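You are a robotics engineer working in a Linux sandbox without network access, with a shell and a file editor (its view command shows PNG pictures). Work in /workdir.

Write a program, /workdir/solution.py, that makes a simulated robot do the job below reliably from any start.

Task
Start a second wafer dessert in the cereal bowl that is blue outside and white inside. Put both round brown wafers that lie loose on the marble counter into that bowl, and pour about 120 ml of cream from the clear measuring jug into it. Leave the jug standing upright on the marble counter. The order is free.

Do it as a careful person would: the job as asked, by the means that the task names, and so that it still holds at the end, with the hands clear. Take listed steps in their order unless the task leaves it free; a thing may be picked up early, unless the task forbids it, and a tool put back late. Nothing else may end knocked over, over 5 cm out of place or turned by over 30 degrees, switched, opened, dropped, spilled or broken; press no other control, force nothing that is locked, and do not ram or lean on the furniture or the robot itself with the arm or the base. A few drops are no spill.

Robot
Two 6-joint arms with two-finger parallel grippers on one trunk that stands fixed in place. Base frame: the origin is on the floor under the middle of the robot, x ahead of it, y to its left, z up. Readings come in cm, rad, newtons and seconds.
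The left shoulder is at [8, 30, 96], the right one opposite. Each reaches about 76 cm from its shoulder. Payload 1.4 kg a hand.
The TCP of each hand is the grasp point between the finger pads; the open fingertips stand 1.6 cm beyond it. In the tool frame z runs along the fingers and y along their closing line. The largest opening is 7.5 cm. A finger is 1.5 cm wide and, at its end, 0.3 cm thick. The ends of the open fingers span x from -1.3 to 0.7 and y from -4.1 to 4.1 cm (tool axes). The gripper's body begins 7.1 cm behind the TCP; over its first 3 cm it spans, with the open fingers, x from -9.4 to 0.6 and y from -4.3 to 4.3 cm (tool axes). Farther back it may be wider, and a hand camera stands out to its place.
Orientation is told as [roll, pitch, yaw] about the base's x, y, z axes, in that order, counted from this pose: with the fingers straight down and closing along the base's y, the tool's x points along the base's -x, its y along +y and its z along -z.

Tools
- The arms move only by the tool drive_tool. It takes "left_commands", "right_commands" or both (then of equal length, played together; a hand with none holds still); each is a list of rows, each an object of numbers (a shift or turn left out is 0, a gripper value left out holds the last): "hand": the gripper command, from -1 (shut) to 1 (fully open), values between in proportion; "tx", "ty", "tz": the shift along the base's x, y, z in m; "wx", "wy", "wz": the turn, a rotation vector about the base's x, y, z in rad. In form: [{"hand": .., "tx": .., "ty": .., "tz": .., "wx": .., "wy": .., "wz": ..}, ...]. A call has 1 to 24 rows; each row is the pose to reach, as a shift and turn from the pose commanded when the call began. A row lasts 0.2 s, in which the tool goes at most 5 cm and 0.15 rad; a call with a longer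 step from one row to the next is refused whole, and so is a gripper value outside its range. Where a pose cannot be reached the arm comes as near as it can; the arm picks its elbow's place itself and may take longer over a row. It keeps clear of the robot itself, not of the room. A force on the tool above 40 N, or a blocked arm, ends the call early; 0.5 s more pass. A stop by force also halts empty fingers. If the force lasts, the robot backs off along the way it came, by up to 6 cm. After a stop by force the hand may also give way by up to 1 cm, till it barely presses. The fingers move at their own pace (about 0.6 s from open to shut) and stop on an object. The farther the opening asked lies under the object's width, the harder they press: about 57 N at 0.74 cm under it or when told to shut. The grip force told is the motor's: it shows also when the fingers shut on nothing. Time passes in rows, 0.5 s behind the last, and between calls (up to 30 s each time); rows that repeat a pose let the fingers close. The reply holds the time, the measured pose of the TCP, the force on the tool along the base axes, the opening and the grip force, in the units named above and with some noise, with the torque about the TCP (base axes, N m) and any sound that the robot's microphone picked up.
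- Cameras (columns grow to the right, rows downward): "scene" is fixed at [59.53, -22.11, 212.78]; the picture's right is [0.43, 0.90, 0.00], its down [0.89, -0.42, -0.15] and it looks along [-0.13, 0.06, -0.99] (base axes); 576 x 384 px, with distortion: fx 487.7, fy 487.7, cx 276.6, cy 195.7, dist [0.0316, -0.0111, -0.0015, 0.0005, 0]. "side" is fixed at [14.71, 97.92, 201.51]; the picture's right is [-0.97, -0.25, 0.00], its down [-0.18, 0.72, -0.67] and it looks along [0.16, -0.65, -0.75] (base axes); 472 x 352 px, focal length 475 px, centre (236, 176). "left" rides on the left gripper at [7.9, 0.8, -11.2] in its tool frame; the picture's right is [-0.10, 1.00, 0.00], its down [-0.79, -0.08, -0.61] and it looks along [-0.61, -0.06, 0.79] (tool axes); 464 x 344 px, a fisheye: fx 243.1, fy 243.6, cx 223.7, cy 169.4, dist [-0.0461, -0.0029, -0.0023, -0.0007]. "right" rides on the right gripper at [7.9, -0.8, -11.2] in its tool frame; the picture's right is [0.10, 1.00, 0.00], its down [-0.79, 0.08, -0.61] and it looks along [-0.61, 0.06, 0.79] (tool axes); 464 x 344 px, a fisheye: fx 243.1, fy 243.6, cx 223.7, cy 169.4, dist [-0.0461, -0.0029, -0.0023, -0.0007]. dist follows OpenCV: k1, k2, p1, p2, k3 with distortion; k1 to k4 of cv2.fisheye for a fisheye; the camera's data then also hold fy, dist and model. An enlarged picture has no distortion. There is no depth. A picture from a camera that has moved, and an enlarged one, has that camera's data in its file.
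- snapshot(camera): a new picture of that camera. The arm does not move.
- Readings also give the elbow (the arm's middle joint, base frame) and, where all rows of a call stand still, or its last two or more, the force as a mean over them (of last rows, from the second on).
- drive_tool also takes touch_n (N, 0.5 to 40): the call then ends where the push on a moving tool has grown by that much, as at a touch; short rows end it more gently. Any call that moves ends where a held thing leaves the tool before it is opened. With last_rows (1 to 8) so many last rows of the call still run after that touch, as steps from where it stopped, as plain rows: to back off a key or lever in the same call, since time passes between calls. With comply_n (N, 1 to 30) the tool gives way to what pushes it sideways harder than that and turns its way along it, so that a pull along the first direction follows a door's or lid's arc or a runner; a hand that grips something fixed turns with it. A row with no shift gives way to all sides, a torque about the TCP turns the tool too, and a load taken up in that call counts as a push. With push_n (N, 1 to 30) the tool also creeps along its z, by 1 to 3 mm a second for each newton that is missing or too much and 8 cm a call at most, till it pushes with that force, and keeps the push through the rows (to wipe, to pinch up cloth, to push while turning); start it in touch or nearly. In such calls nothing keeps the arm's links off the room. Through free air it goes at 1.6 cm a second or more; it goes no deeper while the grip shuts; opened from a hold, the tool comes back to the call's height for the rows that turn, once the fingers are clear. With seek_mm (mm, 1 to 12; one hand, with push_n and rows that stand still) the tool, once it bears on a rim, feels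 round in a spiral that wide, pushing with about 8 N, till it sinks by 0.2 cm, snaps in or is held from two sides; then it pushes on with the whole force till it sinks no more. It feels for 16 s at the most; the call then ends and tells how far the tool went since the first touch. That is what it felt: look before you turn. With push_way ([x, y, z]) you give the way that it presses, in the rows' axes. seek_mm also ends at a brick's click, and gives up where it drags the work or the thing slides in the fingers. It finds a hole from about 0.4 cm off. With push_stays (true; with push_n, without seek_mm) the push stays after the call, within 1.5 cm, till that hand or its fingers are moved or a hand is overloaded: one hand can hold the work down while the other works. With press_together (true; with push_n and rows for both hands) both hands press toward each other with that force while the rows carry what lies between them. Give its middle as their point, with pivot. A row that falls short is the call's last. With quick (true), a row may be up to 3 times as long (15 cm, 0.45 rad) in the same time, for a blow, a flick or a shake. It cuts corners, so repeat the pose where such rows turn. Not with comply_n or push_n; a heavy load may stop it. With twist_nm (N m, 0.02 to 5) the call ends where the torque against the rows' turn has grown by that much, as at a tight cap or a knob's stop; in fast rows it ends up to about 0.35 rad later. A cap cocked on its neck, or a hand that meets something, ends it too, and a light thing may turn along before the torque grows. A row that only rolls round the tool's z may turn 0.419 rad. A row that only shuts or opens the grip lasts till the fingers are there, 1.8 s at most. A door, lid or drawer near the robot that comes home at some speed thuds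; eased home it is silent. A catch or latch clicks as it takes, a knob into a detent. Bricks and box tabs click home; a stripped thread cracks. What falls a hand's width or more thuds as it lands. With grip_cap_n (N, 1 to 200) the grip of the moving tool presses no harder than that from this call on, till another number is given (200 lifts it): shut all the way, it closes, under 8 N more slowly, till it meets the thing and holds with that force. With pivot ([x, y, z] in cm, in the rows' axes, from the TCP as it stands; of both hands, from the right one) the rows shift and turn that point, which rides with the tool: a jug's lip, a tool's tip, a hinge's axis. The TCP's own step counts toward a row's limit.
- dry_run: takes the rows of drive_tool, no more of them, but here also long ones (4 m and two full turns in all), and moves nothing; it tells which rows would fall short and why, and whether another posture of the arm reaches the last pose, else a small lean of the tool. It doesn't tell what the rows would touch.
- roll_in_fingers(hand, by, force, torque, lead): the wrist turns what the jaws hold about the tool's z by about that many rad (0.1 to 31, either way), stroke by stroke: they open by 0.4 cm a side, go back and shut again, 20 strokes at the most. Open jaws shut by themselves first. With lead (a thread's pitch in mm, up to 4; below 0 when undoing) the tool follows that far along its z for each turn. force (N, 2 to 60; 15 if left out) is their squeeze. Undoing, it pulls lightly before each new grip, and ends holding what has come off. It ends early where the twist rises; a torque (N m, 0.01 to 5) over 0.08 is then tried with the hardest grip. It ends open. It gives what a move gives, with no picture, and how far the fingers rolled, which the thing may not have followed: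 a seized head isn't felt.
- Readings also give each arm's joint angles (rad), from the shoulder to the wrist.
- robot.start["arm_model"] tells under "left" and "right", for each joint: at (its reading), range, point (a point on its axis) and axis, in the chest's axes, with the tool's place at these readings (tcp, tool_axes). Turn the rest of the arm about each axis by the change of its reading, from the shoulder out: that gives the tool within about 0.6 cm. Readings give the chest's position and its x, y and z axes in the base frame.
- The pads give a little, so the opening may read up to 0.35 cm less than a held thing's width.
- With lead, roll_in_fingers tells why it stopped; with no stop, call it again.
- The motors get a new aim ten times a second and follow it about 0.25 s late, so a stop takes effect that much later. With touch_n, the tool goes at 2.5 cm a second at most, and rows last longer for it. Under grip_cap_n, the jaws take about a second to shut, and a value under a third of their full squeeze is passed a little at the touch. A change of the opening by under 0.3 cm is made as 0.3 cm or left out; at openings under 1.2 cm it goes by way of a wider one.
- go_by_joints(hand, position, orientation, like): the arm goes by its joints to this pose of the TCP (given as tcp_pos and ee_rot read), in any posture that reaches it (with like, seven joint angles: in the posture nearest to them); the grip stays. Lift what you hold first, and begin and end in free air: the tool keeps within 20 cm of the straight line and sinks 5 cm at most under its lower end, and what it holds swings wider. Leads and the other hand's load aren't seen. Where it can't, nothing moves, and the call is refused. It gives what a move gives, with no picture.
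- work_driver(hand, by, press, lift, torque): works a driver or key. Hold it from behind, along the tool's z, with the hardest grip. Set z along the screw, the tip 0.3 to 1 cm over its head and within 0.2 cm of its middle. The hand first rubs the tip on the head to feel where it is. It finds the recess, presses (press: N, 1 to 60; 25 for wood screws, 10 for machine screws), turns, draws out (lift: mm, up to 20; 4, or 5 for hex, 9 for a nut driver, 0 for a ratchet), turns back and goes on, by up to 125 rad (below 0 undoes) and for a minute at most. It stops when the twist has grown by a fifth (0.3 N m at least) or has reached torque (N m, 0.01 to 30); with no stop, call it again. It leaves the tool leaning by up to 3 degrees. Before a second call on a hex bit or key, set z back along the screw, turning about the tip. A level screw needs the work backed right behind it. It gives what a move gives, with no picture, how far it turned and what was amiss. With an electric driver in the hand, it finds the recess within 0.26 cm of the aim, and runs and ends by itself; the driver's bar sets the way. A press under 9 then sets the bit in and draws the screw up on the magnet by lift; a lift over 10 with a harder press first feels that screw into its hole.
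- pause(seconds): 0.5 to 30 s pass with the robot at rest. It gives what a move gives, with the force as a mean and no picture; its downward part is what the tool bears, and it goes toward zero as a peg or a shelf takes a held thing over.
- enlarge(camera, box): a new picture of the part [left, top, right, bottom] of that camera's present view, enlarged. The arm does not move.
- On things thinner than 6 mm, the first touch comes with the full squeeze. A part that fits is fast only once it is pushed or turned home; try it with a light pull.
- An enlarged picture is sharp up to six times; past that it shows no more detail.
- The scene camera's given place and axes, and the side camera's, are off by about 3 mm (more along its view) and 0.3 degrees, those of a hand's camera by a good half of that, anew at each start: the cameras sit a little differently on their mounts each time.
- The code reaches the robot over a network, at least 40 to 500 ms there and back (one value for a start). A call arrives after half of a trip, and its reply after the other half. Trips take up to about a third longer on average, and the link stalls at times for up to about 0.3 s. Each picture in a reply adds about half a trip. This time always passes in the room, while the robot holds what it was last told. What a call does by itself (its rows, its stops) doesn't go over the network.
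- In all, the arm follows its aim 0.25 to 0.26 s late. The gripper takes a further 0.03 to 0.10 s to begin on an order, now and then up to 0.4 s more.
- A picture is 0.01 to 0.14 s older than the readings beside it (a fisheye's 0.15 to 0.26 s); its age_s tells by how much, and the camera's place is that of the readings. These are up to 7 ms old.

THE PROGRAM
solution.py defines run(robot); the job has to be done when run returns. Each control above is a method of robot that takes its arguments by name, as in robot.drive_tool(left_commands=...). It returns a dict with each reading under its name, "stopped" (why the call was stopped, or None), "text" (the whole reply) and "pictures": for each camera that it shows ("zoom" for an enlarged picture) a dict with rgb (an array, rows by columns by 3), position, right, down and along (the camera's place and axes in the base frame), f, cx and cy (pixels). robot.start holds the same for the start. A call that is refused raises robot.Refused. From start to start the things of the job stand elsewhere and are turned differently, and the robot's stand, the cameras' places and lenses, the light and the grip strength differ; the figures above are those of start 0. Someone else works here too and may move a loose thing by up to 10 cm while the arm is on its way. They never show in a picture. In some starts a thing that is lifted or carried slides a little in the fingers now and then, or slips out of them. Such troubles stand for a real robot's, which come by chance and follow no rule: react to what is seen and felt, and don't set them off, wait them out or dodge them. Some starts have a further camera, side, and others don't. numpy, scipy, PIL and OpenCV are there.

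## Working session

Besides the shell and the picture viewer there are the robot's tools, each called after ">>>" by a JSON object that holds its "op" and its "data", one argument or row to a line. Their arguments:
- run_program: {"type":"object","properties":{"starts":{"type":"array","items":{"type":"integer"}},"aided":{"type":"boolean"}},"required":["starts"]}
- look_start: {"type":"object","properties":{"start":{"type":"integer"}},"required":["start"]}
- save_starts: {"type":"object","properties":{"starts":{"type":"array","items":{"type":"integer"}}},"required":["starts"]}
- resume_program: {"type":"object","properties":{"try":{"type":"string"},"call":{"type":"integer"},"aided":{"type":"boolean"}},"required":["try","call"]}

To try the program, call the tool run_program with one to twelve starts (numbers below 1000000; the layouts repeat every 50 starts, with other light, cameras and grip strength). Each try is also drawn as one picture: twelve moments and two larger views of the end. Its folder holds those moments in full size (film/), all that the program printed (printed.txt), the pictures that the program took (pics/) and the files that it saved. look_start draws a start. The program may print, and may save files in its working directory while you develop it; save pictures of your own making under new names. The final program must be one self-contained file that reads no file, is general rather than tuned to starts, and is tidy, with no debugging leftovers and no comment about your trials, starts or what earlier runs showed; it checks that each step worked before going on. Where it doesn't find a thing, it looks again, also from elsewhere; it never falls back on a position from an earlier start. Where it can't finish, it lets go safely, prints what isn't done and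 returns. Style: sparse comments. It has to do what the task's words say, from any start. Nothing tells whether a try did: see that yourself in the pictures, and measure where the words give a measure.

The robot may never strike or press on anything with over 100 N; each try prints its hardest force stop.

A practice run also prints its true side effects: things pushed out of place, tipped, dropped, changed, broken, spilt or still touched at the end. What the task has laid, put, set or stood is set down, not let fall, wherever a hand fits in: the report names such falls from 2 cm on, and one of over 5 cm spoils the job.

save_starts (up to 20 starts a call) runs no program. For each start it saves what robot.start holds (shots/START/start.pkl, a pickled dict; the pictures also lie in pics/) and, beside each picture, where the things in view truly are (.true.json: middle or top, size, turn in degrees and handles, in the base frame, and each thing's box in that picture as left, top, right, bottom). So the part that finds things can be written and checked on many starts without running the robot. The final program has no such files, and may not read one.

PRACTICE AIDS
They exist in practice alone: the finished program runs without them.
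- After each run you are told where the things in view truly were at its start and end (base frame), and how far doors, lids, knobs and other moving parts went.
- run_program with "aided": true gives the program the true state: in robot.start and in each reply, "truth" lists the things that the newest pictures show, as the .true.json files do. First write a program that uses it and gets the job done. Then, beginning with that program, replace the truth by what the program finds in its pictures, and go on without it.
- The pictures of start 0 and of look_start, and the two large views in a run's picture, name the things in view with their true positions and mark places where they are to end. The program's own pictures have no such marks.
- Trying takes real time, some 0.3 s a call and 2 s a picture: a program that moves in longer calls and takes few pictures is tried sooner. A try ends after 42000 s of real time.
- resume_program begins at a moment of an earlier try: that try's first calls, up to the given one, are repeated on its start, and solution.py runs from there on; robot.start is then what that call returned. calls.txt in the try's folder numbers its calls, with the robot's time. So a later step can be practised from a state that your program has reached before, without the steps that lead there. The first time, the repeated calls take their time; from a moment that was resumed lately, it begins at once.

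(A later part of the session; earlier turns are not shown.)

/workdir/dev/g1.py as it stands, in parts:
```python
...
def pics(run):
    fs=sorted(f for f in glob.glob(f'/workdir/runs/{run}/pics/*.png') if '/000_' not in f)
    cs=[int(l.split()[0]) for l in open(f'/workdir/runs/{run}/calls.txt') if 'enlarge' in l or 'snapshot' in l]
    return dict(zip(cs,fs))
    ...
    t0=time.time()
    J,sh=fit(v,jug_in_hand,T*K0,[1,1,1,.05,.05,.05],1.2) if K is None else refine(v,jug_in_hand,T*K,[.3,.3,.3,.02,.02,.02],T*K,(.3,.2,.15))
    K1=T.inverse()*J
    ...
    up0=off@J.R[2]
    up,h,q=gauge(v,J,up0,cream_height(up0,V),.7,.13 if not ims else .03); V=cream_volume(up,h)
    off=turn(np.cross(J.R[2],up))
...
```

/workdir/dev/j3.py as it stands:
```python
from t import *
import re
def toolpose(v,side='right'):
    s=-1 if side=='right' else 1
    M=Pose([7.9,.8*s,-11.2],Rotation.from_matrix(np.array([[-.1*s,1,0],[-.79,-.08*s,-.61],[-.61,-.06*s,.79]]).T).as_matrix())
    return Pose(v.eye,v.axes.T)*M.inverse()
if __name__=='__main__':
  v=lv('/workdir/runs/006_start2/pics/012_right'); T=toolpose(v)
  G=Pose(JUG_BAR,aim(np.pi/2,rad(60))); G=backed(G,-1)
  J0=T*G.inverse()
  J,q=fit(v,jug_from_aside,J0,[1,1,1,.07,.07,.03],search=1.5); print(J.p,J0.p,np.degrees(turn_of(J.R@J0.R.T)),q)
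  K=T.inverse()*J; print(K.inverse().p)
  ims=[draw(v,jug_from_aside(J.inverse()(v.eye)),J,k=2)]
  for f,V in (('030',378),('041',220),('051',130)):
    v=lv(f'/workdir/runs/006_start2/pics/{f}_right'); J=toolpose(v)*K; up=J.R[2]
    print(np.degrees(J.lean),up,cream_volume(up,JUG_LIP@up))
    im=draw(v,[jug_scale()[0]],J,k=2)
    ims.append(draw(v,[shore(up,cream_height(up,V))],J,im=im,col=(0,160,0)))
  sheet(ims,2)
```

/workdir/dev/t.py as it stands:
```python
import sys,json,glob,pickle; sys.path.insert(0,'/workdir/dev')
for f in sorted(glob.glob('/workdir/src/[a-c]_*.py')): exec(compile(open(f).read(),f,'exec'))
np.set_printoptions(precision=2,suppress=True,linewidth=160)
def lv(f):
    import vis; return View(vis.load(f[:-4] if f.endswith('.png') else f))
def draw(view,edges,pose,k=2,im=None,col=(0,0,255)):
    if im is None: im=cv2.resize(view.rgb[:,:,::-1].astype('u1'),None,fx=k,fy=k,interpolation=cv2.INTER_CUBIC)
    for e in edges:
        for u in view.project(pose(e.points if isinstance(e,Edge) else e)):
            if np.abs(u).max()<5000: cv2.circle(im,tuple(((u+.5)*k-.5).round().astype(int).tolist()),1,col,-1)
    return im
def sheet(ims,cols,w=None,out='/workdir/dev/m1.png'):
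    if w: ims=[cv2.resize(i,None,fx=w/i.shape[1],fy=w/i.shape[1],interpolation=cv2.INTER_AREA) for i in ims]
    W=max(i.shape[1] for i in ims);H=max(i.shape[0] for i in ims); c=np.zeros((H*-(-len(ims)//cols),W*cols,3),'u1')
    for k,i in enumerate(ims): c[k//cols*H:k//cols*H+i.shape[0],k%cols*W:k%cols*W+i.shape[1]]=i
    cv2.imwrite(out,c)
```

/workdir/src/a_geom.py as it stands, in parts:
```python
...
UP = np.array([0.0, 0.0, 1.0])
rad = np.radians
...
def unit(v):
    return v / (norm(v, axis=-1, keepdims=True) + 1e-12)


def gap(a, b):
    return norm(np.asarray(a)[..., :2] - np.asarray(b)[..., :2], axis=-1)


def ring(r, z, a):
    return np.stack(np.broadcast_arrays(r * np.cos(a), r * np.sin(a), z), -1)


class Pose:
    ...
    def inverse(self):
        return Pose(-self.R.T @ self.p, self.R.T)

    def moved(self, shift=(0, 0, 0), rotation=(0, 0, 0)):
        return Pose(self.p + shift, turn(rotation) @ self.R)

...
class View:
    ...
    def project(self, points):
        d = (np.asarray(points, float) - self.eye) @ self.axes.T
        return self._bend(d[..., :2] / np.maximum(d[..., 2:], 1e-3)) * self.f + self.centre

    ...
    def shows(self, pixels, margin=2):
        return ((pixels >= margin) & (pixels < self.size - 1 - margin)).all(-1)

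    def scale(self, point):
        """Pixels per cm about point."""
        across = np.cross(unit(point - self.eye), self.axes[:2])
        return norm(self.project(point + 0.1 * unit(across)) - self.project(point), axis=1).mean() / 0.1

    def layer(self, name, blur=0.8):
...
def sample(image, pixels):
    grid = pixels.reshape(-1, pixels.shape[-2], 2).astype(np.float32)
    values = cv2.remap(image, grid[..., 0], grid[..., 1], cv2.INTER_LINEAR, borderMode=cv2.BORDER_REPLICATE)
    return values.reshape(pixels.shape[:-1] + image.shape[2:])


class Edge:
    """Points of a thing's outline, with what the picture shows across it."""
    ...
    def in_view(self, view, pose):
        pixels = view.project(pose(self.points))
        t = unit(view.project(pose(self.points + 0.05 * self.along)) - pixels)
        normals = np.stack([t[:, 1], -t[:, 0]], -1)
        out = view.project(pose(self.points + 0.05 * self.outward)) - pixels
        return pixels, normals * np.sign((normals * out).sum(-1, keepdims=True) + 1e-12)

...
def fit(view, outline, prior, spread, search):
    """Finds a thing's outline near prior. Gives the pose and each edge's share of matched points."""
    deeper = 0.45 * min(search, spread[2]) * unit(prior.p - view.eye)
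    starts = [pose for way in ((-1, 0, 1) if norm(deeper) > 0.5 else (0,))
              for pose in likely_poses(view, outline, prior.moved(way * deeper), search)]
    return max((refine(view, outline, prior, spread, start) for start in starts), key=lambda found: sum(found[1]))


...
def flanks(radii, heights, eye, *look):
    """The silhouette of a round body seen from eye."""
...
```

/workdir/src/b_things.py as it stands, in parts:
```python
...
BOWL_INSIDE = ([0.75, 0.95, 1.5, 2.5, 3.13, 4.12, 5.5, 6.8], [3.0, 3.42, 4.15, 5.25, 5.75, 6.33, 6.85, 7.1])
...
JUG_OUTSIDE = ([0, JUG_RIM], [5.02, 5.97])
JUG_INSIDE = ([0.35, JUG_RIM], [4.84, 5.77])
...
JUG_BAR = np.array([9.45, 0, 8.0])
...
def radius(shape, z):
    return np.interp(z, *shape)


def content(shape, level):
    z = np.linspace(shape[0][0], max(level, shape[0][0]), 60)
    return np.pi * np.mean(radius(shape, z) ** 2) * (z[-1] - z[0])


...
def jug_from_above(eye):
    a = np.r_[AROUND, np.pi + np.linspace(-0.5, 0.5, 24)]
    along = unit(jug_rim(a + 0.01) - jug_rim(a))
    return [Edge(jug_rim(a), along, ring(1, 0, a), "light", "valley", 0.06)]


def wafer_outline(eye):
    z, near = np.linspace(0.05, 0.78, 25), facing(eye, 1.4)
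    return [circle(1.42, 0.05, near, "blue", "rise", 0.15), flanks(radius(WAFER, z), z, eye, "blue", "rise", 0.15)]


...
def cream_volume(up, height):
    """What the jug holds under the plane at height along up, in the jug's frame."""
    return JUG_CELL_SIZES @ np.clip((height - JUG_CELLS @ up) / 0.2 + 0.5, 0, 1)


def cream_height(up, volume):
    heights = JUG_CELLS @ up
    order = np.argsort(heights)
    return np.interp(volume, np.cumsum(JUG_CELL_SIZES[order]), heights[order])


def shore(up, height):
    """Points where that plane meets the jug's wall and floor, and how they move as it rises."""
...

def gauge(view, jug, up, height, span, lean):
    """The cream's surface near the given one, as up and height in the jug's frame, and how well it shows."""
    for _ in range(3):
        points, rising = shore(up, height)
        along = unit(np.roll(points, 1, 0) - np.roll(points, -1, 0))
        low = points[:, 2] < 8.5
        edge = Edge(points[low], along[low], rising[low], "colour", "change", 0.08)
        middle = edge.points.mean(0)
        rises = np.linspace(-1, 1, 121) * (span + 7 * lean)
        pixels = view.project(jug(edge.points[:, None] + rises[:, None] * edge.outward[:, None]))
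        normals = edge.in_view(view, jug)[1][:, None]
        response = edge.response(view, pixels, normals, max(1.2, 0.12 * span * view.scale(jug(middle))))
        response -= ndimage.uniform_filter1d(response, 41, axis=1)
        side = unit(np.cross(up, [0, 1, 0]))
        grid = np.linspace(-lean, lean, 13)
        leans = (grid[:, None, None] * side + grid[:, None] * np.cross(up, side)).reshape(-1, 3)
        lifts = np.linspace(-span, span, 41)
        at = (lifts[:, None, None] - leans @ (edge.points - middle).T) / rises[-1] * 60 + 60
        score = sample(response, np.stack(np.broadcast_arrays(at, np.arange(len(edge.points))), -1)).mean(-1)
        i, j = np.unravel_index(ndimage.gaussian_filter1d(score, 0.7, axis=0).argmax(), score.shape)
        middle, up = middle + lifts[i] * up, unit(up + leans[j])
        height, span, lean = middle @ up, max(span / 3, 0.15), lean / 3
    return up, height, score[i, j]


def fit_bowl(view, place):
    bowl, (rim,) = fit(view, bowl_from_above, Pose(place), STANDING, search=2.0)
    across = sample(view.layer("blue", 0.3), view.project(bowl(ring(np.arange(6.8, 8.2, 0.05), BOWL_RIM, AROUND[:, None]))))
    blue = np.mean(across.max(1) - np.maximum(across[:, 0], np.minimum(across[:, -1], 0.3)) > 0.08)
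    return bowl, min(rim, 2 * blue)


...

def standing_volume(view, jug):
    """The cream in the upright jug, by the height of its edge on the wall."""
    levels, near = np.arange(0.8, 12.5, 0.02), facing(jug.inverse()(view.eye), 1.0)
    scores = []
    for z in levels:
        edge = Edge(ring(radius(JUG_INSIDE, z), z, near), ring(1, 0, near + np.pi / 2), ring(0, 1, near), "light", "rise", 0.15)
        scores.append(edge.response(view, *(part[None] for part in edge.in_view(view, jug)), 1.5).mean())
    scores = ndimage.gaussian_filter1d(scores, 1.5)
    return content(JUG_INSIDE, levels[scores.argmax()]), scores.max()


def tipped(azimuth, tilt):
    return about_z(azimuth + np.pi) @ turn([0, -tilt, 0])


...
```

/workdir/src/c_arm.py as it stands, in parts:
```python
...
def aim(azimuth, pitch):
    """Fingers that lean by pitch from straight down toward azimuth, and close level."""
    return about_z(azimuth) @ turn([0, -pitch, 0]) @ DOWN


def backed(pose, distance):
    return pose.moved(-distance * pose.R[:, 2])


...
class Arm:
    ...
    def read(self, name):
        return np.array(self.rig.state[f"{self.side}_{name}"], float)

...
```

View /workdir/dev/m1.png

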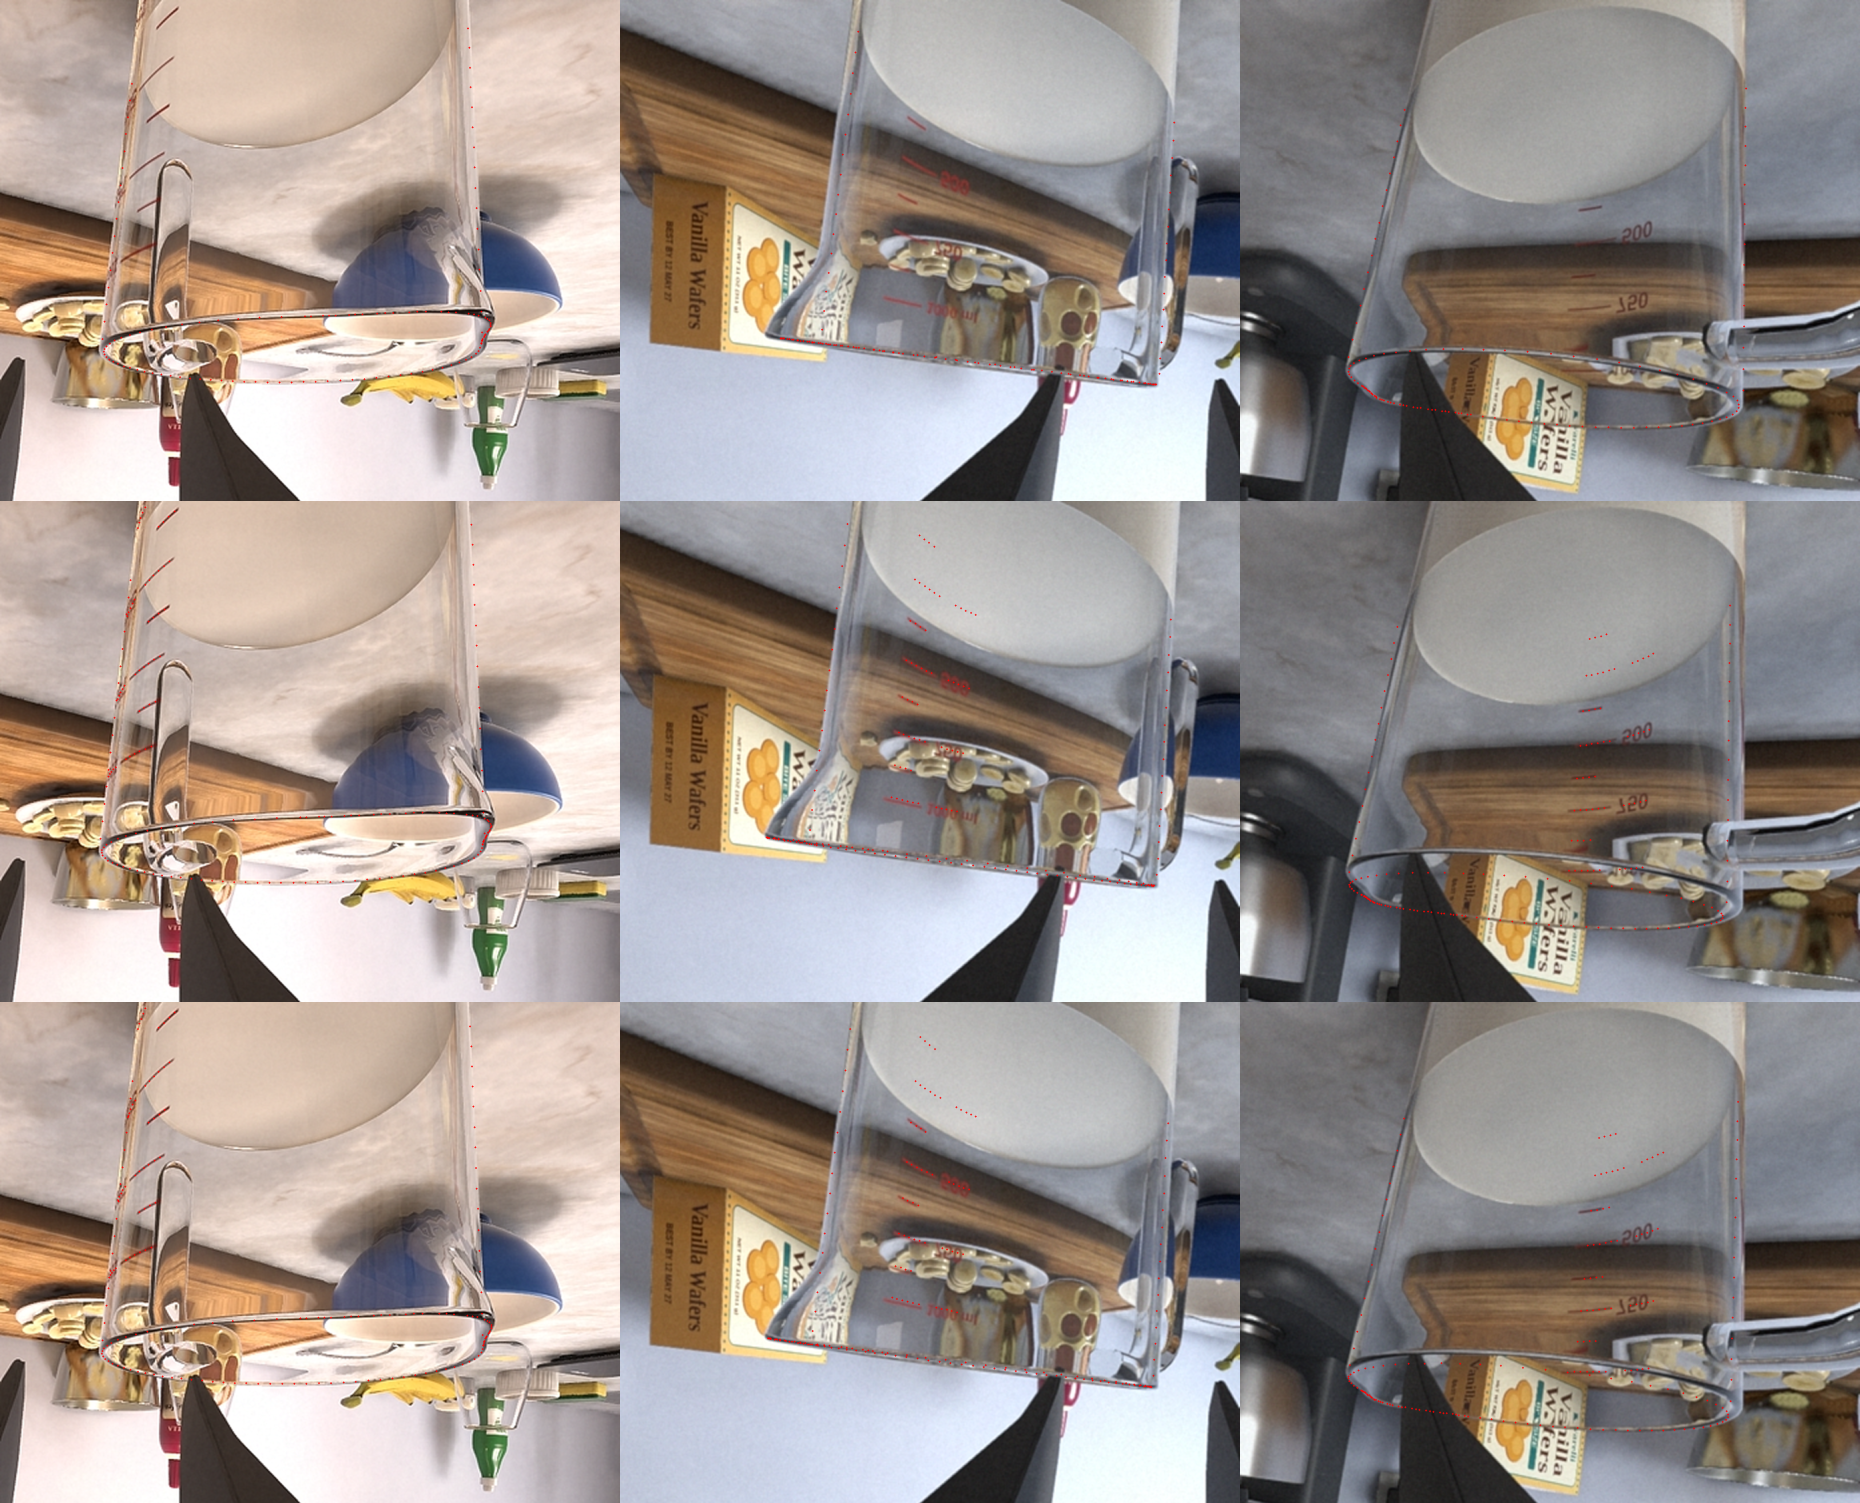

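```bash
cd /workdir; cp -r src dev/src_013; python3 - <<'E'
s=open('src/b_things.py').read()
# gauge
a=s.index('def gauge('); b=s.index('def fit_bowl')
s=s[:a]+'''def gauge(view, jug, up, volume, span, lean):
    """The cream's surface within span and lean of the given one: its normal, the volume, and how well it shows."""
    points, rising = shore(up, cream_height(up, volume))
    along = unit(np.roll(points, 1, 0) - np.roll(points, -1, 0))
    low = points[:, 2] < 8.5
    edge = Edge(points[low], along[low], rising[low], "colour", "change", 0.08)
    middle = edge.points.mean(0)
    rises = np.arange(-1, 1, 0.04 / (span + 9 * lean + 0.3)) * (span + 9 * lean + 0.3)
    pixels = view.project(jug(edge.points[:, None] + rises[:, None] * edge.outward[:, None]))
    response = edge.response(view, pixels, edge.in_view(view, jug)[1][:, None], max(1.2, 0.07 * view.scale(jug(middle))))
    response -= ndimage.uniform_filter1d(response, 25, axis=1)
    side, grid = unit(np.cross(up, [0, 1, 0])), np.arange(-lean, lean + 1e-6, 0.01)
    leans = (grid[:, None, None] * side + grid[:, None] * np.cross(up, side)).reshape(-1, 3)
    lifts = np.arange(-span, span + 1e-6, 0.04)
    at = (lifts[:, None, None] - leans @ (edge.points - middle).T - rises[0]) / 0.04
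    score = sample(response, np.stack(np.broadcast_arrays(at, np.arange(len(edge.points))), -1)).mean(-1)
    best = np.unravel_index(score.argmax(), score.shape)[0]
    weight = np.maximum(score - 0.8 * score.max(), 1e-9) * (np.abs(lifts - lifts[best]) < 0.25)[:, None]
    middle = middle + np.average(lifts, weights=weight.sum(1)) * up
    up = unit(up + np.average(leans, axis=0, weights=weight.sum(0)))
    return up, cream_volume(up, middle @ up), score.max()


def standing_volume(view, jug):
    """The cream in the upright jug, seen from well above its surface."""
    top = min(jug.inverse()(view.eye)[2] - 1.5, 8.0)
    return gauge(view, jug, UP, content(JUG_INSIDE, (top + 1) / 2), (top - 1) / 2, 0.02)[1:]


def bowl_level(view, bowl):
    """The height of the cream's outermost edge on the bowl's wall, and how well it shows."""
    levels, a = np.arange(0.8, 5.2, 0.02), np.linspace(0, 2 * np.pi, 120, endpoint=False)[:, None]
    pixels, outer = (view.project(bowl(ring(radius(BOWL_INSIDE, levels) + more, levels, a))) for more in (0, 0.05))
    response = Edge(None, None, None, "light", "fall", 0.05).response(view, pixels, unit(outer - pixels), 1.2)
    score = ndimage.gaussian_filter1d(response.mean(0), 2.0)
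    score -= np.median(score)
    i = np.flatnonzero((score == ndimage.maximum_filter1d(score, 15)) & (score >= 0.7 * score.max()))[-1]
    return levels[i], score[i]


def brown_in_bowl(view, bowl):
    """The places in the bowl, 0.2 cm apart, that wafers cover."""
    cells = np.stack(np.meshgrid(*[np.arange(-6.4, 6.5, 0.2)] * 2, [1.5]), -1).reshape(-1, 3)
    cells = cells[gap(cells, [0, 0]) < 6.4]
    blue = sample(view.layer("blue"), view.project(bowl(cells))[None])[0]
    return cells[blue < np.median(blue) - 0.2]


'''+s[b:]
a=s.index('def standing_volume(view, jug):\n    """The cream in the upright jug, by'); b=s.index('def tipped')
s=s[:a]+s[b:]
s=s.replace('''def wafer_outline''','''def jug_top(eye):
    z, rim = np.linspace(5, 14, 16), jug_from_above(eye)[0]
    return [Edge(rim.points, rim.along, rim.outward, "light", "line", 0.06),
            flanks(radius(JUG_OUTSIDE, z), z, eye, "colour", "change", 0.1)]


def wafer_outline''')
open('src/b_things.py','w').write(s)
E
sed -i 's/up,h,q=gauge(v,J,up0,cream_height(up0,V),.7,.13 if not ims else .03); V=cream_volume(up,h)/up0=up0 if ims else gauge(v,J,up0,V,.5,.12)[0]; up,V,q=gauge(v,J,up0,V,.5,.03); h=cream_height(up,V)/; s/ if K is None else refine(v,jug_in_hand,T\*K,\[.3,.3,.3,.02,.02,.02\],T\*K,(.3,.2,.15))//' dev/g1.py
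python3 dev/g1.py 013_start0 right 277;python3 dev/g1.py 013_start6 left 335
cat > dev/g3.py <<'E'
from t import *
from g1 import pics
from j3 import toolpose
import re
for run,side,ns in (('013_start0','right',(79,82)),('013_start6','left',(88,91))):
    P=pics(run)
    for n,back in zip(ns,(8.5,5.5)):
        v=lv(P[n]); T=toolpose(v,side)
        G=backed(Pose(JUG_BAR+[0,0,.6],aim(np.pi/2,rad(62 if side=='right' else 70))),-1+back).moved(UP*1.5*(back>8))
        J,sh=fit(v,jug_from_aside,T*G.inverse(),[2,2,2,.07,.07,.07],2)
        print(run,n,(J.inverse()*T).p,np.array(sh),np.array(standing_volume(v,J)))
    txt=open(f'/workdir/runs/{run}/printed.txt').read()
    b=np.array(re.findall(r'fit_bowl \[(.*?)\]',txt)[-1].split(),float)
    for n in [6]+[int(m[1]) for m in re.finditer(r'#(\d+) t\d+ tilt ',txt)][3:]+[max(P)]:
        v=lv(P[n]); bowl,sh=fit_bowl(v,b); print(n,round(sh,2),np.array(bowl_level(v,bowl)),len(brown_in_bowl(v,bowl))*.04/6.35)
E
python3 dev/g3.py
```

```text
104 48.08 [ 9.52 -1.41  8.29] [ 0. -0.  0.] [1.   0.75 1.   1.   0.97] tilt 52.3 (true 54) side -2.8 V 279 q 0.22 head -1.09 91.20 0.18
107 49.35 [ 9.51 -1.43  8.31] [-0.05 -0.15 -0.09] [1.   0.75 1.   1.   0.97] tilt 53.0 (true 54) side -2.9 V 275 q 0.19 head -0.99 91.20 0.11
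110 50.68 [ 9.52 -1.46  8.29] [ 0.01 -0.04 -0.26] [1.  0.8 1.  1.  1. ] tilt 55.0 (true 56) side -2.3 V 279 q 0.18 head -0.57 91.20 0.11
113 52.16 [ 9.53 -1.46  8.29] [-0.05 -0.04 -0.18] [1.   0.75 1.   1.   0.97] tilt 57.2 (true 58) side -2.6 V 272 q 0.16 head -0.22 91.20 0.11
116 53.81 [ 9.54 -1.46  8.28] [-0.01  0.01 -0.11] [1.   0.75 1.   1.   1.  ] tilt 59.5 (true 59) side -2.5 V 275 q 0.15 head 0.23 91.20 0.11
119 55.44 [ 8.96 -0.59  7.47] [ 2.08 -1.27 -3.  ] [0.07 0.   0.5  0.7  0.56] tilt 58.9 (true 61) side -6.8 V 248 q 0.10 head -0.17 91.20 0.11
122 56.84 [ 8.94 -0.43  7.87] [ 1.9  -3.91 -1.39] [0.05 0.   0.25 0.73 0.5 ] tilt 57.1 (true 61) side -5.5 V 214 q 0.10 head -0.80 91.20 0.11
125 58.25 [ 9.54 -1.45  8.36] [-0.22 -0.52  0.05] [1.   0.75 1.   1.   1.  ] tilt 61.7 (true 64) side -2.2 V 241 q 0.14 head 0.32 91.90 0.11
128 59.80 [ 9.54 -1.5   8.34] [-0.22 -0.45 -0.21] [1.   0.75 1.   1.   1.  ] tilt 64.1 (true 64) side -1.5 V 215 q 0.20 head 0.52 92.10 0.11
131 60.86 [ 8.82 -0.26  7.54] [ 0.9  -2.43 -0.97] [0.07 0.   0.5  0.8  0.56] tilt 63.2 (true 66) side -1.4 V 172 q 0.12 head -0.05 92.30 0.11
134 62.31 [ 9.52 -1.45  8.43] [-0.4  -1.08  0.16] [1.   0.75 1.   1.   1.  ] tilt 67.4 (true 68) side 1.0 V 188 q 0.17 head 0.84 92.60 0.1
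137 63.62 [ 9.54 -1.47  8.4 ] [-0.49 -0.97  0.1 ] [1.   0.75 1.   1.   1.  ] tilt 67.9 (true 69) side 1.6 V 156 q 0.12 head 0.62 92.80 0.11
140 65.04 [ 9.54 -1.45  8.41] [-0.43 -1.05  0.21] [1.   0.75 1.   1.   1.  ] tilt 69.5 (true 71) side 1.5 V 146 q 0.12 head 0.78 93.10 0.1
112 45.74 [9.35 0.14 7.72] [-0. -0. -0.] [0.78 0.75 0.75 0.97 1.  ] tilt 46.8 (true 48) side -1.2 V 337 q 0.19 head -1.66 91.80 0.2
115 47.04 [9.37 0.17 7.67] [0.17 0.35 0.25] [0.78 0.75 0.75 1.   1.  ] tilt 48.4 (true 48) side -0.8 V 338 q 0.18 head -1.32 91.80 0.11
118 48.53 [9.34 0.12 7.75] [-0.   -0.16 -0.09] [0.75 0.75 0.75 0.93 1.  ] tilt 50.0 (true 51) side -0.9 V 340 q 0.20 head -0.99 91.80 0.11
121 50.16 [9.35 0.16 7.7 ] [-0.16  0.07  0.15] [0.78 0.75 0.75 1.   1.  ] tilt 50.9 (true 51) side -0.8 V 334 q 0.21 head -0.87 91.80 0.11
124 51.55 [9.35 0.14 7.7 ] [0.04 0.11 0.09] [0.78 0.75 0.75 0.93 1.  ] tilt 53.1 (true 54) side -0.3 V 343 q 0.20 head -0.38 91.80 0.1
127 53.20 [9.36 0.18 7.67] [-0.1   0.23  0.31] [0.78 0.75 0.75 1.   1.  ] tilt 54.2 (true 54) side -0.9 V 333 q 0.22 head -0.25 91.80 0.11
130 54.57 [9.35 0.19 7.67] [-0.16  0.19  0.32] [0.78 0.75 0.75 0.93 1.  ] tilt 55.1 (true 57) side 0.9 V 332 q 0.23 head -0.09 91.80 0.1
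133 56.01 [9.35 0.18 7.69] [-0.05  0.13  0.33] [0.78 0.75 0.75 0.97 1.  ] tilt 56.4 (true 58) side 0.8 V 323 q 0.22 head 0.06 91.80 0.11
136 57.58 [9.36 0.17 7.67] [-0.05  0.24  0.28] [0.78 0.75 0.75 1.   1.  ] tilt 57.7 (true 60) side 0.2 V 308 q 0.21 head 0.19 91.80 0.11
139 59.20 [9.39 0.15 7.62] [-0.14  0.4   0.36] [0.75 0.75 0.75 1.   1.  ] tilt 58.7 (true 61) side -0.8 V 282 q 0.18 head 0.14 91.80 0.1
142 60.43 [9.38 0.14 7.68] [0.01 0.14 0.18] [0.78 0.75 0.75 1.   1.  ] tilt 60.0 (true 62) side -0.7 V 262 q 0.20 head 0.22 92.20 0.11
145 62.16 [9.39 0.08 8.06] [ 1.66 -0.37  0.29] [0.85 0.75 0.82 0.97 1.  ] tilt 60.3 (true 64) side 1.0 V 247 q 0.20 head 0.14 92.50 0.11
148 63.58 [9.39 0.09 8.03] [ 1.72 -0.18  0.36] [0.85 0.75 0.82 0.97 1.  ] tilt 61.6 (true 65) side 0.6 V 210 q 0.20 head 0.04 92.60 0.11
013_start0 79 [ 9.89 -6.56 13.67] [1.   1.   1.   0.9  0.81 0.9 ] [297.17   0.24]
013_start0 82 [ 9.68 -4.13 10.37] [1.   1.   1.   0.97 1.   0.7 ] [301.36   0.28]
6 1.0 [0.86 0.32] 0.0
113 0.71 [0.9  0.35] 1.1968503937007875
116 0.72 [0.88 0.34] 1.2283464566929134
119 0.65 [0.9 0.3] 1.215748031496063
122 0.65 [0.86 0.29] 1.247244094488189
125 0.67 [1.26 0.25] 0.9133858267716536
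128 0.64 [1.64 0.26] 1.883464566929134
131 0.68 [2.04 0.26] 1.851968503937008
134 0.67 [2.34 0.25] 1.9653543307086616
137 0.64 [2.52 0.23] 1.9401574803149608
140 0.64 [2.74 0.29] 1.977952755905512
158 1.0 [3.36 0.56] 2.0031496062992127
013_start6 88 [ 9.86 -6.89 12.99] [1.   1.   1.   0.4  0.62 0.85] [356.12   0.29]
013_start6 91 [ 9.46 -4.01 10.02] [1.   1.   1.   1.   0.94 0.65] [348.67   0.14]
6 0.9 [0.8  0.44] 0.0
121 0.86 [0.8  0.34] 1.75748031496063
124 0.88 [0.8  0.33] 1.75748031496063
127 0.81 [0.8  0.33] 1.75748031496063
130 0.79 [0.88 0.25] 1.7763779527559056
133 0.79 [0.88 0.27] 1.7322834645669292
136 0.75 [0.98 0.27] 1.3606299212598427
139 0.75 [1.42 0.34] 0.6236220472440945
142 0.75 [1.78 0.39] 0.6236220472440945
145 0.76 [2.26 0.37] 1.1590551181102364
148 0.68 [2.48 0.36] 1.1590551181102364
165 1.0 [3.12 0.69] 1.8330708661417325
```

```bash
cd /workdir; ls; cat dev/build.sh; wc -l src/*; cat src/a_geom.py
```

```text
dev
pics
runs
shots
solution.py
src
start0
#!/bin/sh
# build.sh [extra dev file...]  -> solution.py with debug hooks
cd /workdir; cat src/[a-z]_*.py dev/debug.py "$@" > solution.py; python3 -c "import ast;ast.parse(open('solution.py').read())" && wc -l solution.py
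  250 src/a_geom.py
  263 src/b_things.py
  212 src/c_arm.py
  369 src/d_job.py
 1094 total
"""Puts the two loose wafers into the cereal bowl and pours 120 ml of cream over them."""
import cv2
import numpy as np
from scipy import ndimage
from scipy.spatial import cKDTree
from scipy.spatial.transform import Rotation

# Lengths are in cm, volumes in ml, angles in rad.
COUNTER = 90.0
UP = np.array([0.0, 0.0, 1.0])
rad = np.radians
norm = np.linalg.norm


class Trouble(Exception):
    pass


def turn(v):
    return cv2.Rodrigues(np.asarray(v, float))[0]


def turn_of(R):
    return Rotation.from_matrix(R).as_rotvec()


def about_z(a):
    return turn([0, 0, a])


def heading(a):
    return np.array([np.cos(a), np.sin(a), 0.0])


def bearing(v):
    return np.arctan2(v[1], v[0])


def wrap(a):
    return (a + np.pi) % (2 * np.pi) - np.pi


def unit(v):
    return v / (norm(v, axis=-1, keepdims=True) + 1e-12)


def gap(a, b):
    return norm(np.asarray(a)[..., :2] - np.asarray(b)[..., :2], axis=-1)


def ring(r, z, a):
    return np.stack(np.broadcast_arrays(r * np.cos(a), r * np.sin(a), z), -1)


class Pose:
    def __init__(self, p=(0, 0, 0), R=np.eye(3)):
        self.p, self.R = np.array(p, float), np.array(R, float)

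    def __call__(self, points):
        return np.asarray(points, float) @ self.R.T + self.p

    def __mul__(self, other):
        return Pose(self(other.p), self.R @ other.R)

    def inverse(self):
        return Pose(-self.R.T @ self.p, self.R.T)

    def moved(self, shift=(0, 0, 0), rotation=(0, 0, 0)):
        return Pose(self.p + shift, turn(rotation) @ self.R)

    def off(self, other):
        return norm(other.p - self.p), norm(turn_of(other.R @ self.R.T))

    def toward(self, other, share):
        return self.moved((other.p - self.p) * share, turn_of(other.R @ self.R.T) * share)

    @property
    def yaw(self):
        return bearing(self.R[:, 0])

    @property
    def lean(self):
        return np.arccos(np.clip(self.R[2, 2], -1, 1))


class View:
    """A picture with its camera."""

    def __init__(self, picture):
        self.rgb = np.asarray(picture["rgb"], np.float32)
        self.size = np.array(self.rgb.shape[1::-1])
        self.eye = np.array(picture["position"], float)
        self.axes = np.array([picture["right"], picture["down"], picture["along"]], float)
        self.f = np.array([picture["f"], picture.get("fy", picture["f"])], float)
        self.centre = np.array([picture["cx"], picture["cy"]], float)
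        self.dist = picture.get("dist")
        self.fisheye = picture.get("model") == "fisheye"
        self.layers = {}

    def _bend(self, xy):
        if self.dist is None:
            return xy
        k, r2 = self.dist, (xy ** 2).sum(-1, keepdims=True)
        if self.fisheye:
            r = np.sqrt(r2) + 1e-9
            t = np.arctan(r)
            return xy * t * (1 + k[0] * t ** 2 + k[1] * t ** 4 + k[2] * t ** 6 + k[3] * t ** 8) / r
        r2 = np.minimum(r2, 2.0)
        cross = 2 * xy[..., :1] * xy[..., 1:] * np.array([k[2], k[3]])
        return xy * (1 + k[0] * r2 + k[1] * r2 ** 2 + k[4] * r2 ** 3) + cross + (r2 + 2 * xy ** 2) * np.array([k[3], k[2]])

    def project(self, points):
        d = (np.asarray(points, float) - self.eye) @ self.axes.T
        return self._bend(d[..., :2] / np.maximum(d[..., 2:], 1e-3)) * self.f + self.centre

    def rays(self, pixels):
        bent = (np.asarray(pixels, float) - self.centre) / self.f
        xy = bent.copy()
        for _ in range(0 if self.dist is None else 25):
            xy += (bent - self._bend(xy)) * (1 + (xy ** 2).sum(-1, keepdims=True) * self.fisheye) ** 0.7
        return unit(np.concatenate([xy, np.ones_like(xy[..., :1])], -1) @ self.axes)

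    def on_level(self, pixels, z):
        d = self.rays(pixels)
        return self.eye + d * (z - self.eye[2]) / d[..., 2:]

    def shows(self, pixels, margin=2):
        return ((pixels >= margin) & (pixels < self.size - 1 - margin)).all(-1)

    def scale(self, point):
        """Pixels per cm about point."""
        across = np.cross(unit(point - self.eye), self.axes[:2])
        return norm(self.project(point + 0.1 * unit(across)) - self.project(point), axis=1).mean() / 0.1

    def layer(self, name, blur=0.8):
        if (name, blur) not in self.layers:
            r, g, b = np.log(cv2.GaussianBlur(self.rgb, (0, 0), 0.6) + 20).transpose(2, 0, 1)
            image = {"blue": b - r, "red": r - g - np.maximum(g - b, 0), "light": (r + g + b) / 3,
                     "colour": np.dstack([r, g, b])}[name]
            self.layers[name, blur] = cv2.GaussianBlur(image, (0, 0), blur)
        return self.layers[name, blur]


def sample(image, pixels):
    grid = pixels.reshape(-1, pixels.shape[-2], 2).astype(np.float32)
    values = cv2.remap(image, grid[..., 0], grid[..., 1], cv2.INTER_LINEAR, borderMode=cv2.BORDER_REPLICATE)
    return values.reshape(pixels.shape[:-1] + image.shape[2:])


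class Edge:
    """Points of a thing's outline, with what the picture shows across it."""

    def __init__(self, points, along, outward, layer, kind, full, width=0.0):
        self.points, self.along, self.outward = points, along, outward
        self.layer, self.kind, self.full, self.width = layer, kind, full, width

    def in_view(self, view, pose):
        pixels = view.project(pose(self.points))
        t = unit(view.project(pose(self.points + 0.05 * self.along)) - pixels)
        normals = np.stack([t[:, 1], -t[:, 0]], -1)
        out = view.project(pose(self.points + 0.05 * self.outward)) - pixels
        return pixels, normals * np.sign((normals * out).sum(-1, keepdims=True) + 1e-12)

    def response(self, view, pixels, normals, step):
        """From 0 to about 1: how much each pixel looks like this edge."""
        image = view.layer(self.layer, round(3 * step) / 5)
        inner, outer = sample(image, pixels - step * normals), sample(image, pixels + step * normals)
        if self.kind == "change":
            value = norm(outer - inner, axis=-1)
        elif self.kind in ("rise", "fall"):
            value = (outer - inner) * (1 if self.kind == "rise" else -1)
        else:
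            inner, outer = sample(image, pixels - 2 * step * normals), sample(image, pixels + 2 * step * normals)
            middle = sample(image, pixels)
            ridge, valley = middle - np.maximum(inner, outer), np.minimum(inner, outer) - middle
            value = {"ridge": ridge, "valley": valley, "line": np.maximum(ridge, valley)}[self.kind]
        value = np.maximum(value, 0) * view.shows(pixels)
        return value / (value + self.full)


def likely_poses(view, outline, pose, span, most=3):
    """Poses shifted by up to span across the line of sight, whose outlines lie well on the picture."""
    edges, score = outline(pose.inverse()(view.eye)), 0
    middle = pose(np.vstack([edge.points for edge in edges]).mean(0))
    scale = view.scale(middle)
    step = max(1.0, span * scale / 20)
    axis = np.arange(-span * scale, span * scale + 0.1, step)
    shifts = np.stack(np.meshgrid(axis, axis), -1)
    for edge in edges:
        pixels, normals = edge.in_view(view, pose)
        response = edge.response(view, pixels + shifts[:, :, None], normals, max(step, edge.width * scale))
        score = score + response.sum(-1) / max(len(pixels), 1)
    top = score == ndimage.maximum_filter(score, 5)
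    rays = view.rays(view.project(middle) + shifts[top][np.argsort(-score[top])[:most]])
    return [pose.moved(view.eye + ray * norm(middle - view.eye) - middle) for ray in rays]


def fit(view, outline, prior, spread, search):
    """Finds a thing's outline near prior. Gives the pose and each edge's share of matched points."""
    deeper = 0.45 * min(search, spread[2]) * unit(prior.p - view.eye)
    starts = [pose for way in ((-1, 0, 1) if norm(deeper) > 0.5 else (0,))
              for pose in likely_poses(view, outline, prior.moved(way * deeper), search)]
    return max((refine(view, outline, prior, spread, start) for start in starts), key=lambda found: sum(found[1]))


def refine(view, outline, prior, spread, pose, spans=(0.6, 0.45, 0.45, 0.3, 0.2, 0.15)):
    spread = np.asarray(spread, float)
    scale = view.scale(pose(np.vstack([edge.points for edge in outline(pose.inverse()(view.eye))]).mean(0)))
    for span in spans:
        reach = max(3.0, span * scale)
        offsets = np.linspace(-reach, reach, 41)
        found = []
        for edge in outline(pose.inverse()(view.eye)):
            pixels, normals = edge.in_view(view, pose)
            step = max(1.0, reach / 10, edge.width * scale)
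            score = edge.response(view, pixels[:, None] + offsets[:, None] * normals[:, None], normals[:, None], step)
            score = ndimage.gaussian_filter1d(score, 1.0, axis=1) * (1 - 0.3 * (offsets / reach) ** 2)
            at = offsets[score.argmax(1)]
            found.append((edge.points, pixels + at[:, None] * normals, normals, score.max(1)))
        points, targets, normals, strength = (np.concatenate(part) for part in zip(*found))

        def misses(p):
            return ((view.project(p(points)) - targets) * normals).sum(-1)

        noise = max(0.8, reach / 4)
        for _ in range(4):
            miss = misses(pose)
            slope = np.stack([(misses(pose.moved(d[:3], d[3:])) - miss) / 1e-3 for d in np.eye(6) * 1e-3], -1)
            weight = strength ** 2 / (1 + (miss / noise) ** 2) ** 2 / noise ** 2
            drift = np.r_[pose.p - prior.p, turn_of(pose.R @ prior.R.T)]
            d = np.linalg.solve(slope.T * weight @ slope + np.diag(spread ** -2.0),
                                -slope.T @ (weight * miss) - drift / spread ** 2)
            pose = pose.moved(d[:3], d[3:])
    good = (np.abs(misses(pose)) < max(1.5, 0.1 * scale)) & (strength > 0.3)
    return pose, [part.mean() if len(part) else 0.0 for part in np.split(good, np.cumsum([len(f[0]) for f in found])[:-1])]


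def circle(r, z, angles, *look):
    return Edge(ring(r, z, angles), ring(1, 0, angles + np.pi / 2), ring(1, 0, angles), *look)


def flanks(radii, heights, eye, *look):
    """The silhouette of a round body seen from eye."""
    slope = np.gradient(radii, heights)
    facing = (radii + slope * (eye[2] - heights)) / norm(eye[:2])
    seen = np.abs(facing) < 1
    a = bearing(eye) + np.r_[np.arccos(facing[seen]), -np.arccos(facing[seen])]
    r, z, s = (np.tile(v[seen], 2) for v in (radii, heights, slope))
    points, outward = ring(r, z, a), unit(ring(1, -s, a))
    return Edge(points, unit(np.cross(outward, points - eye)), outward, *look)
```

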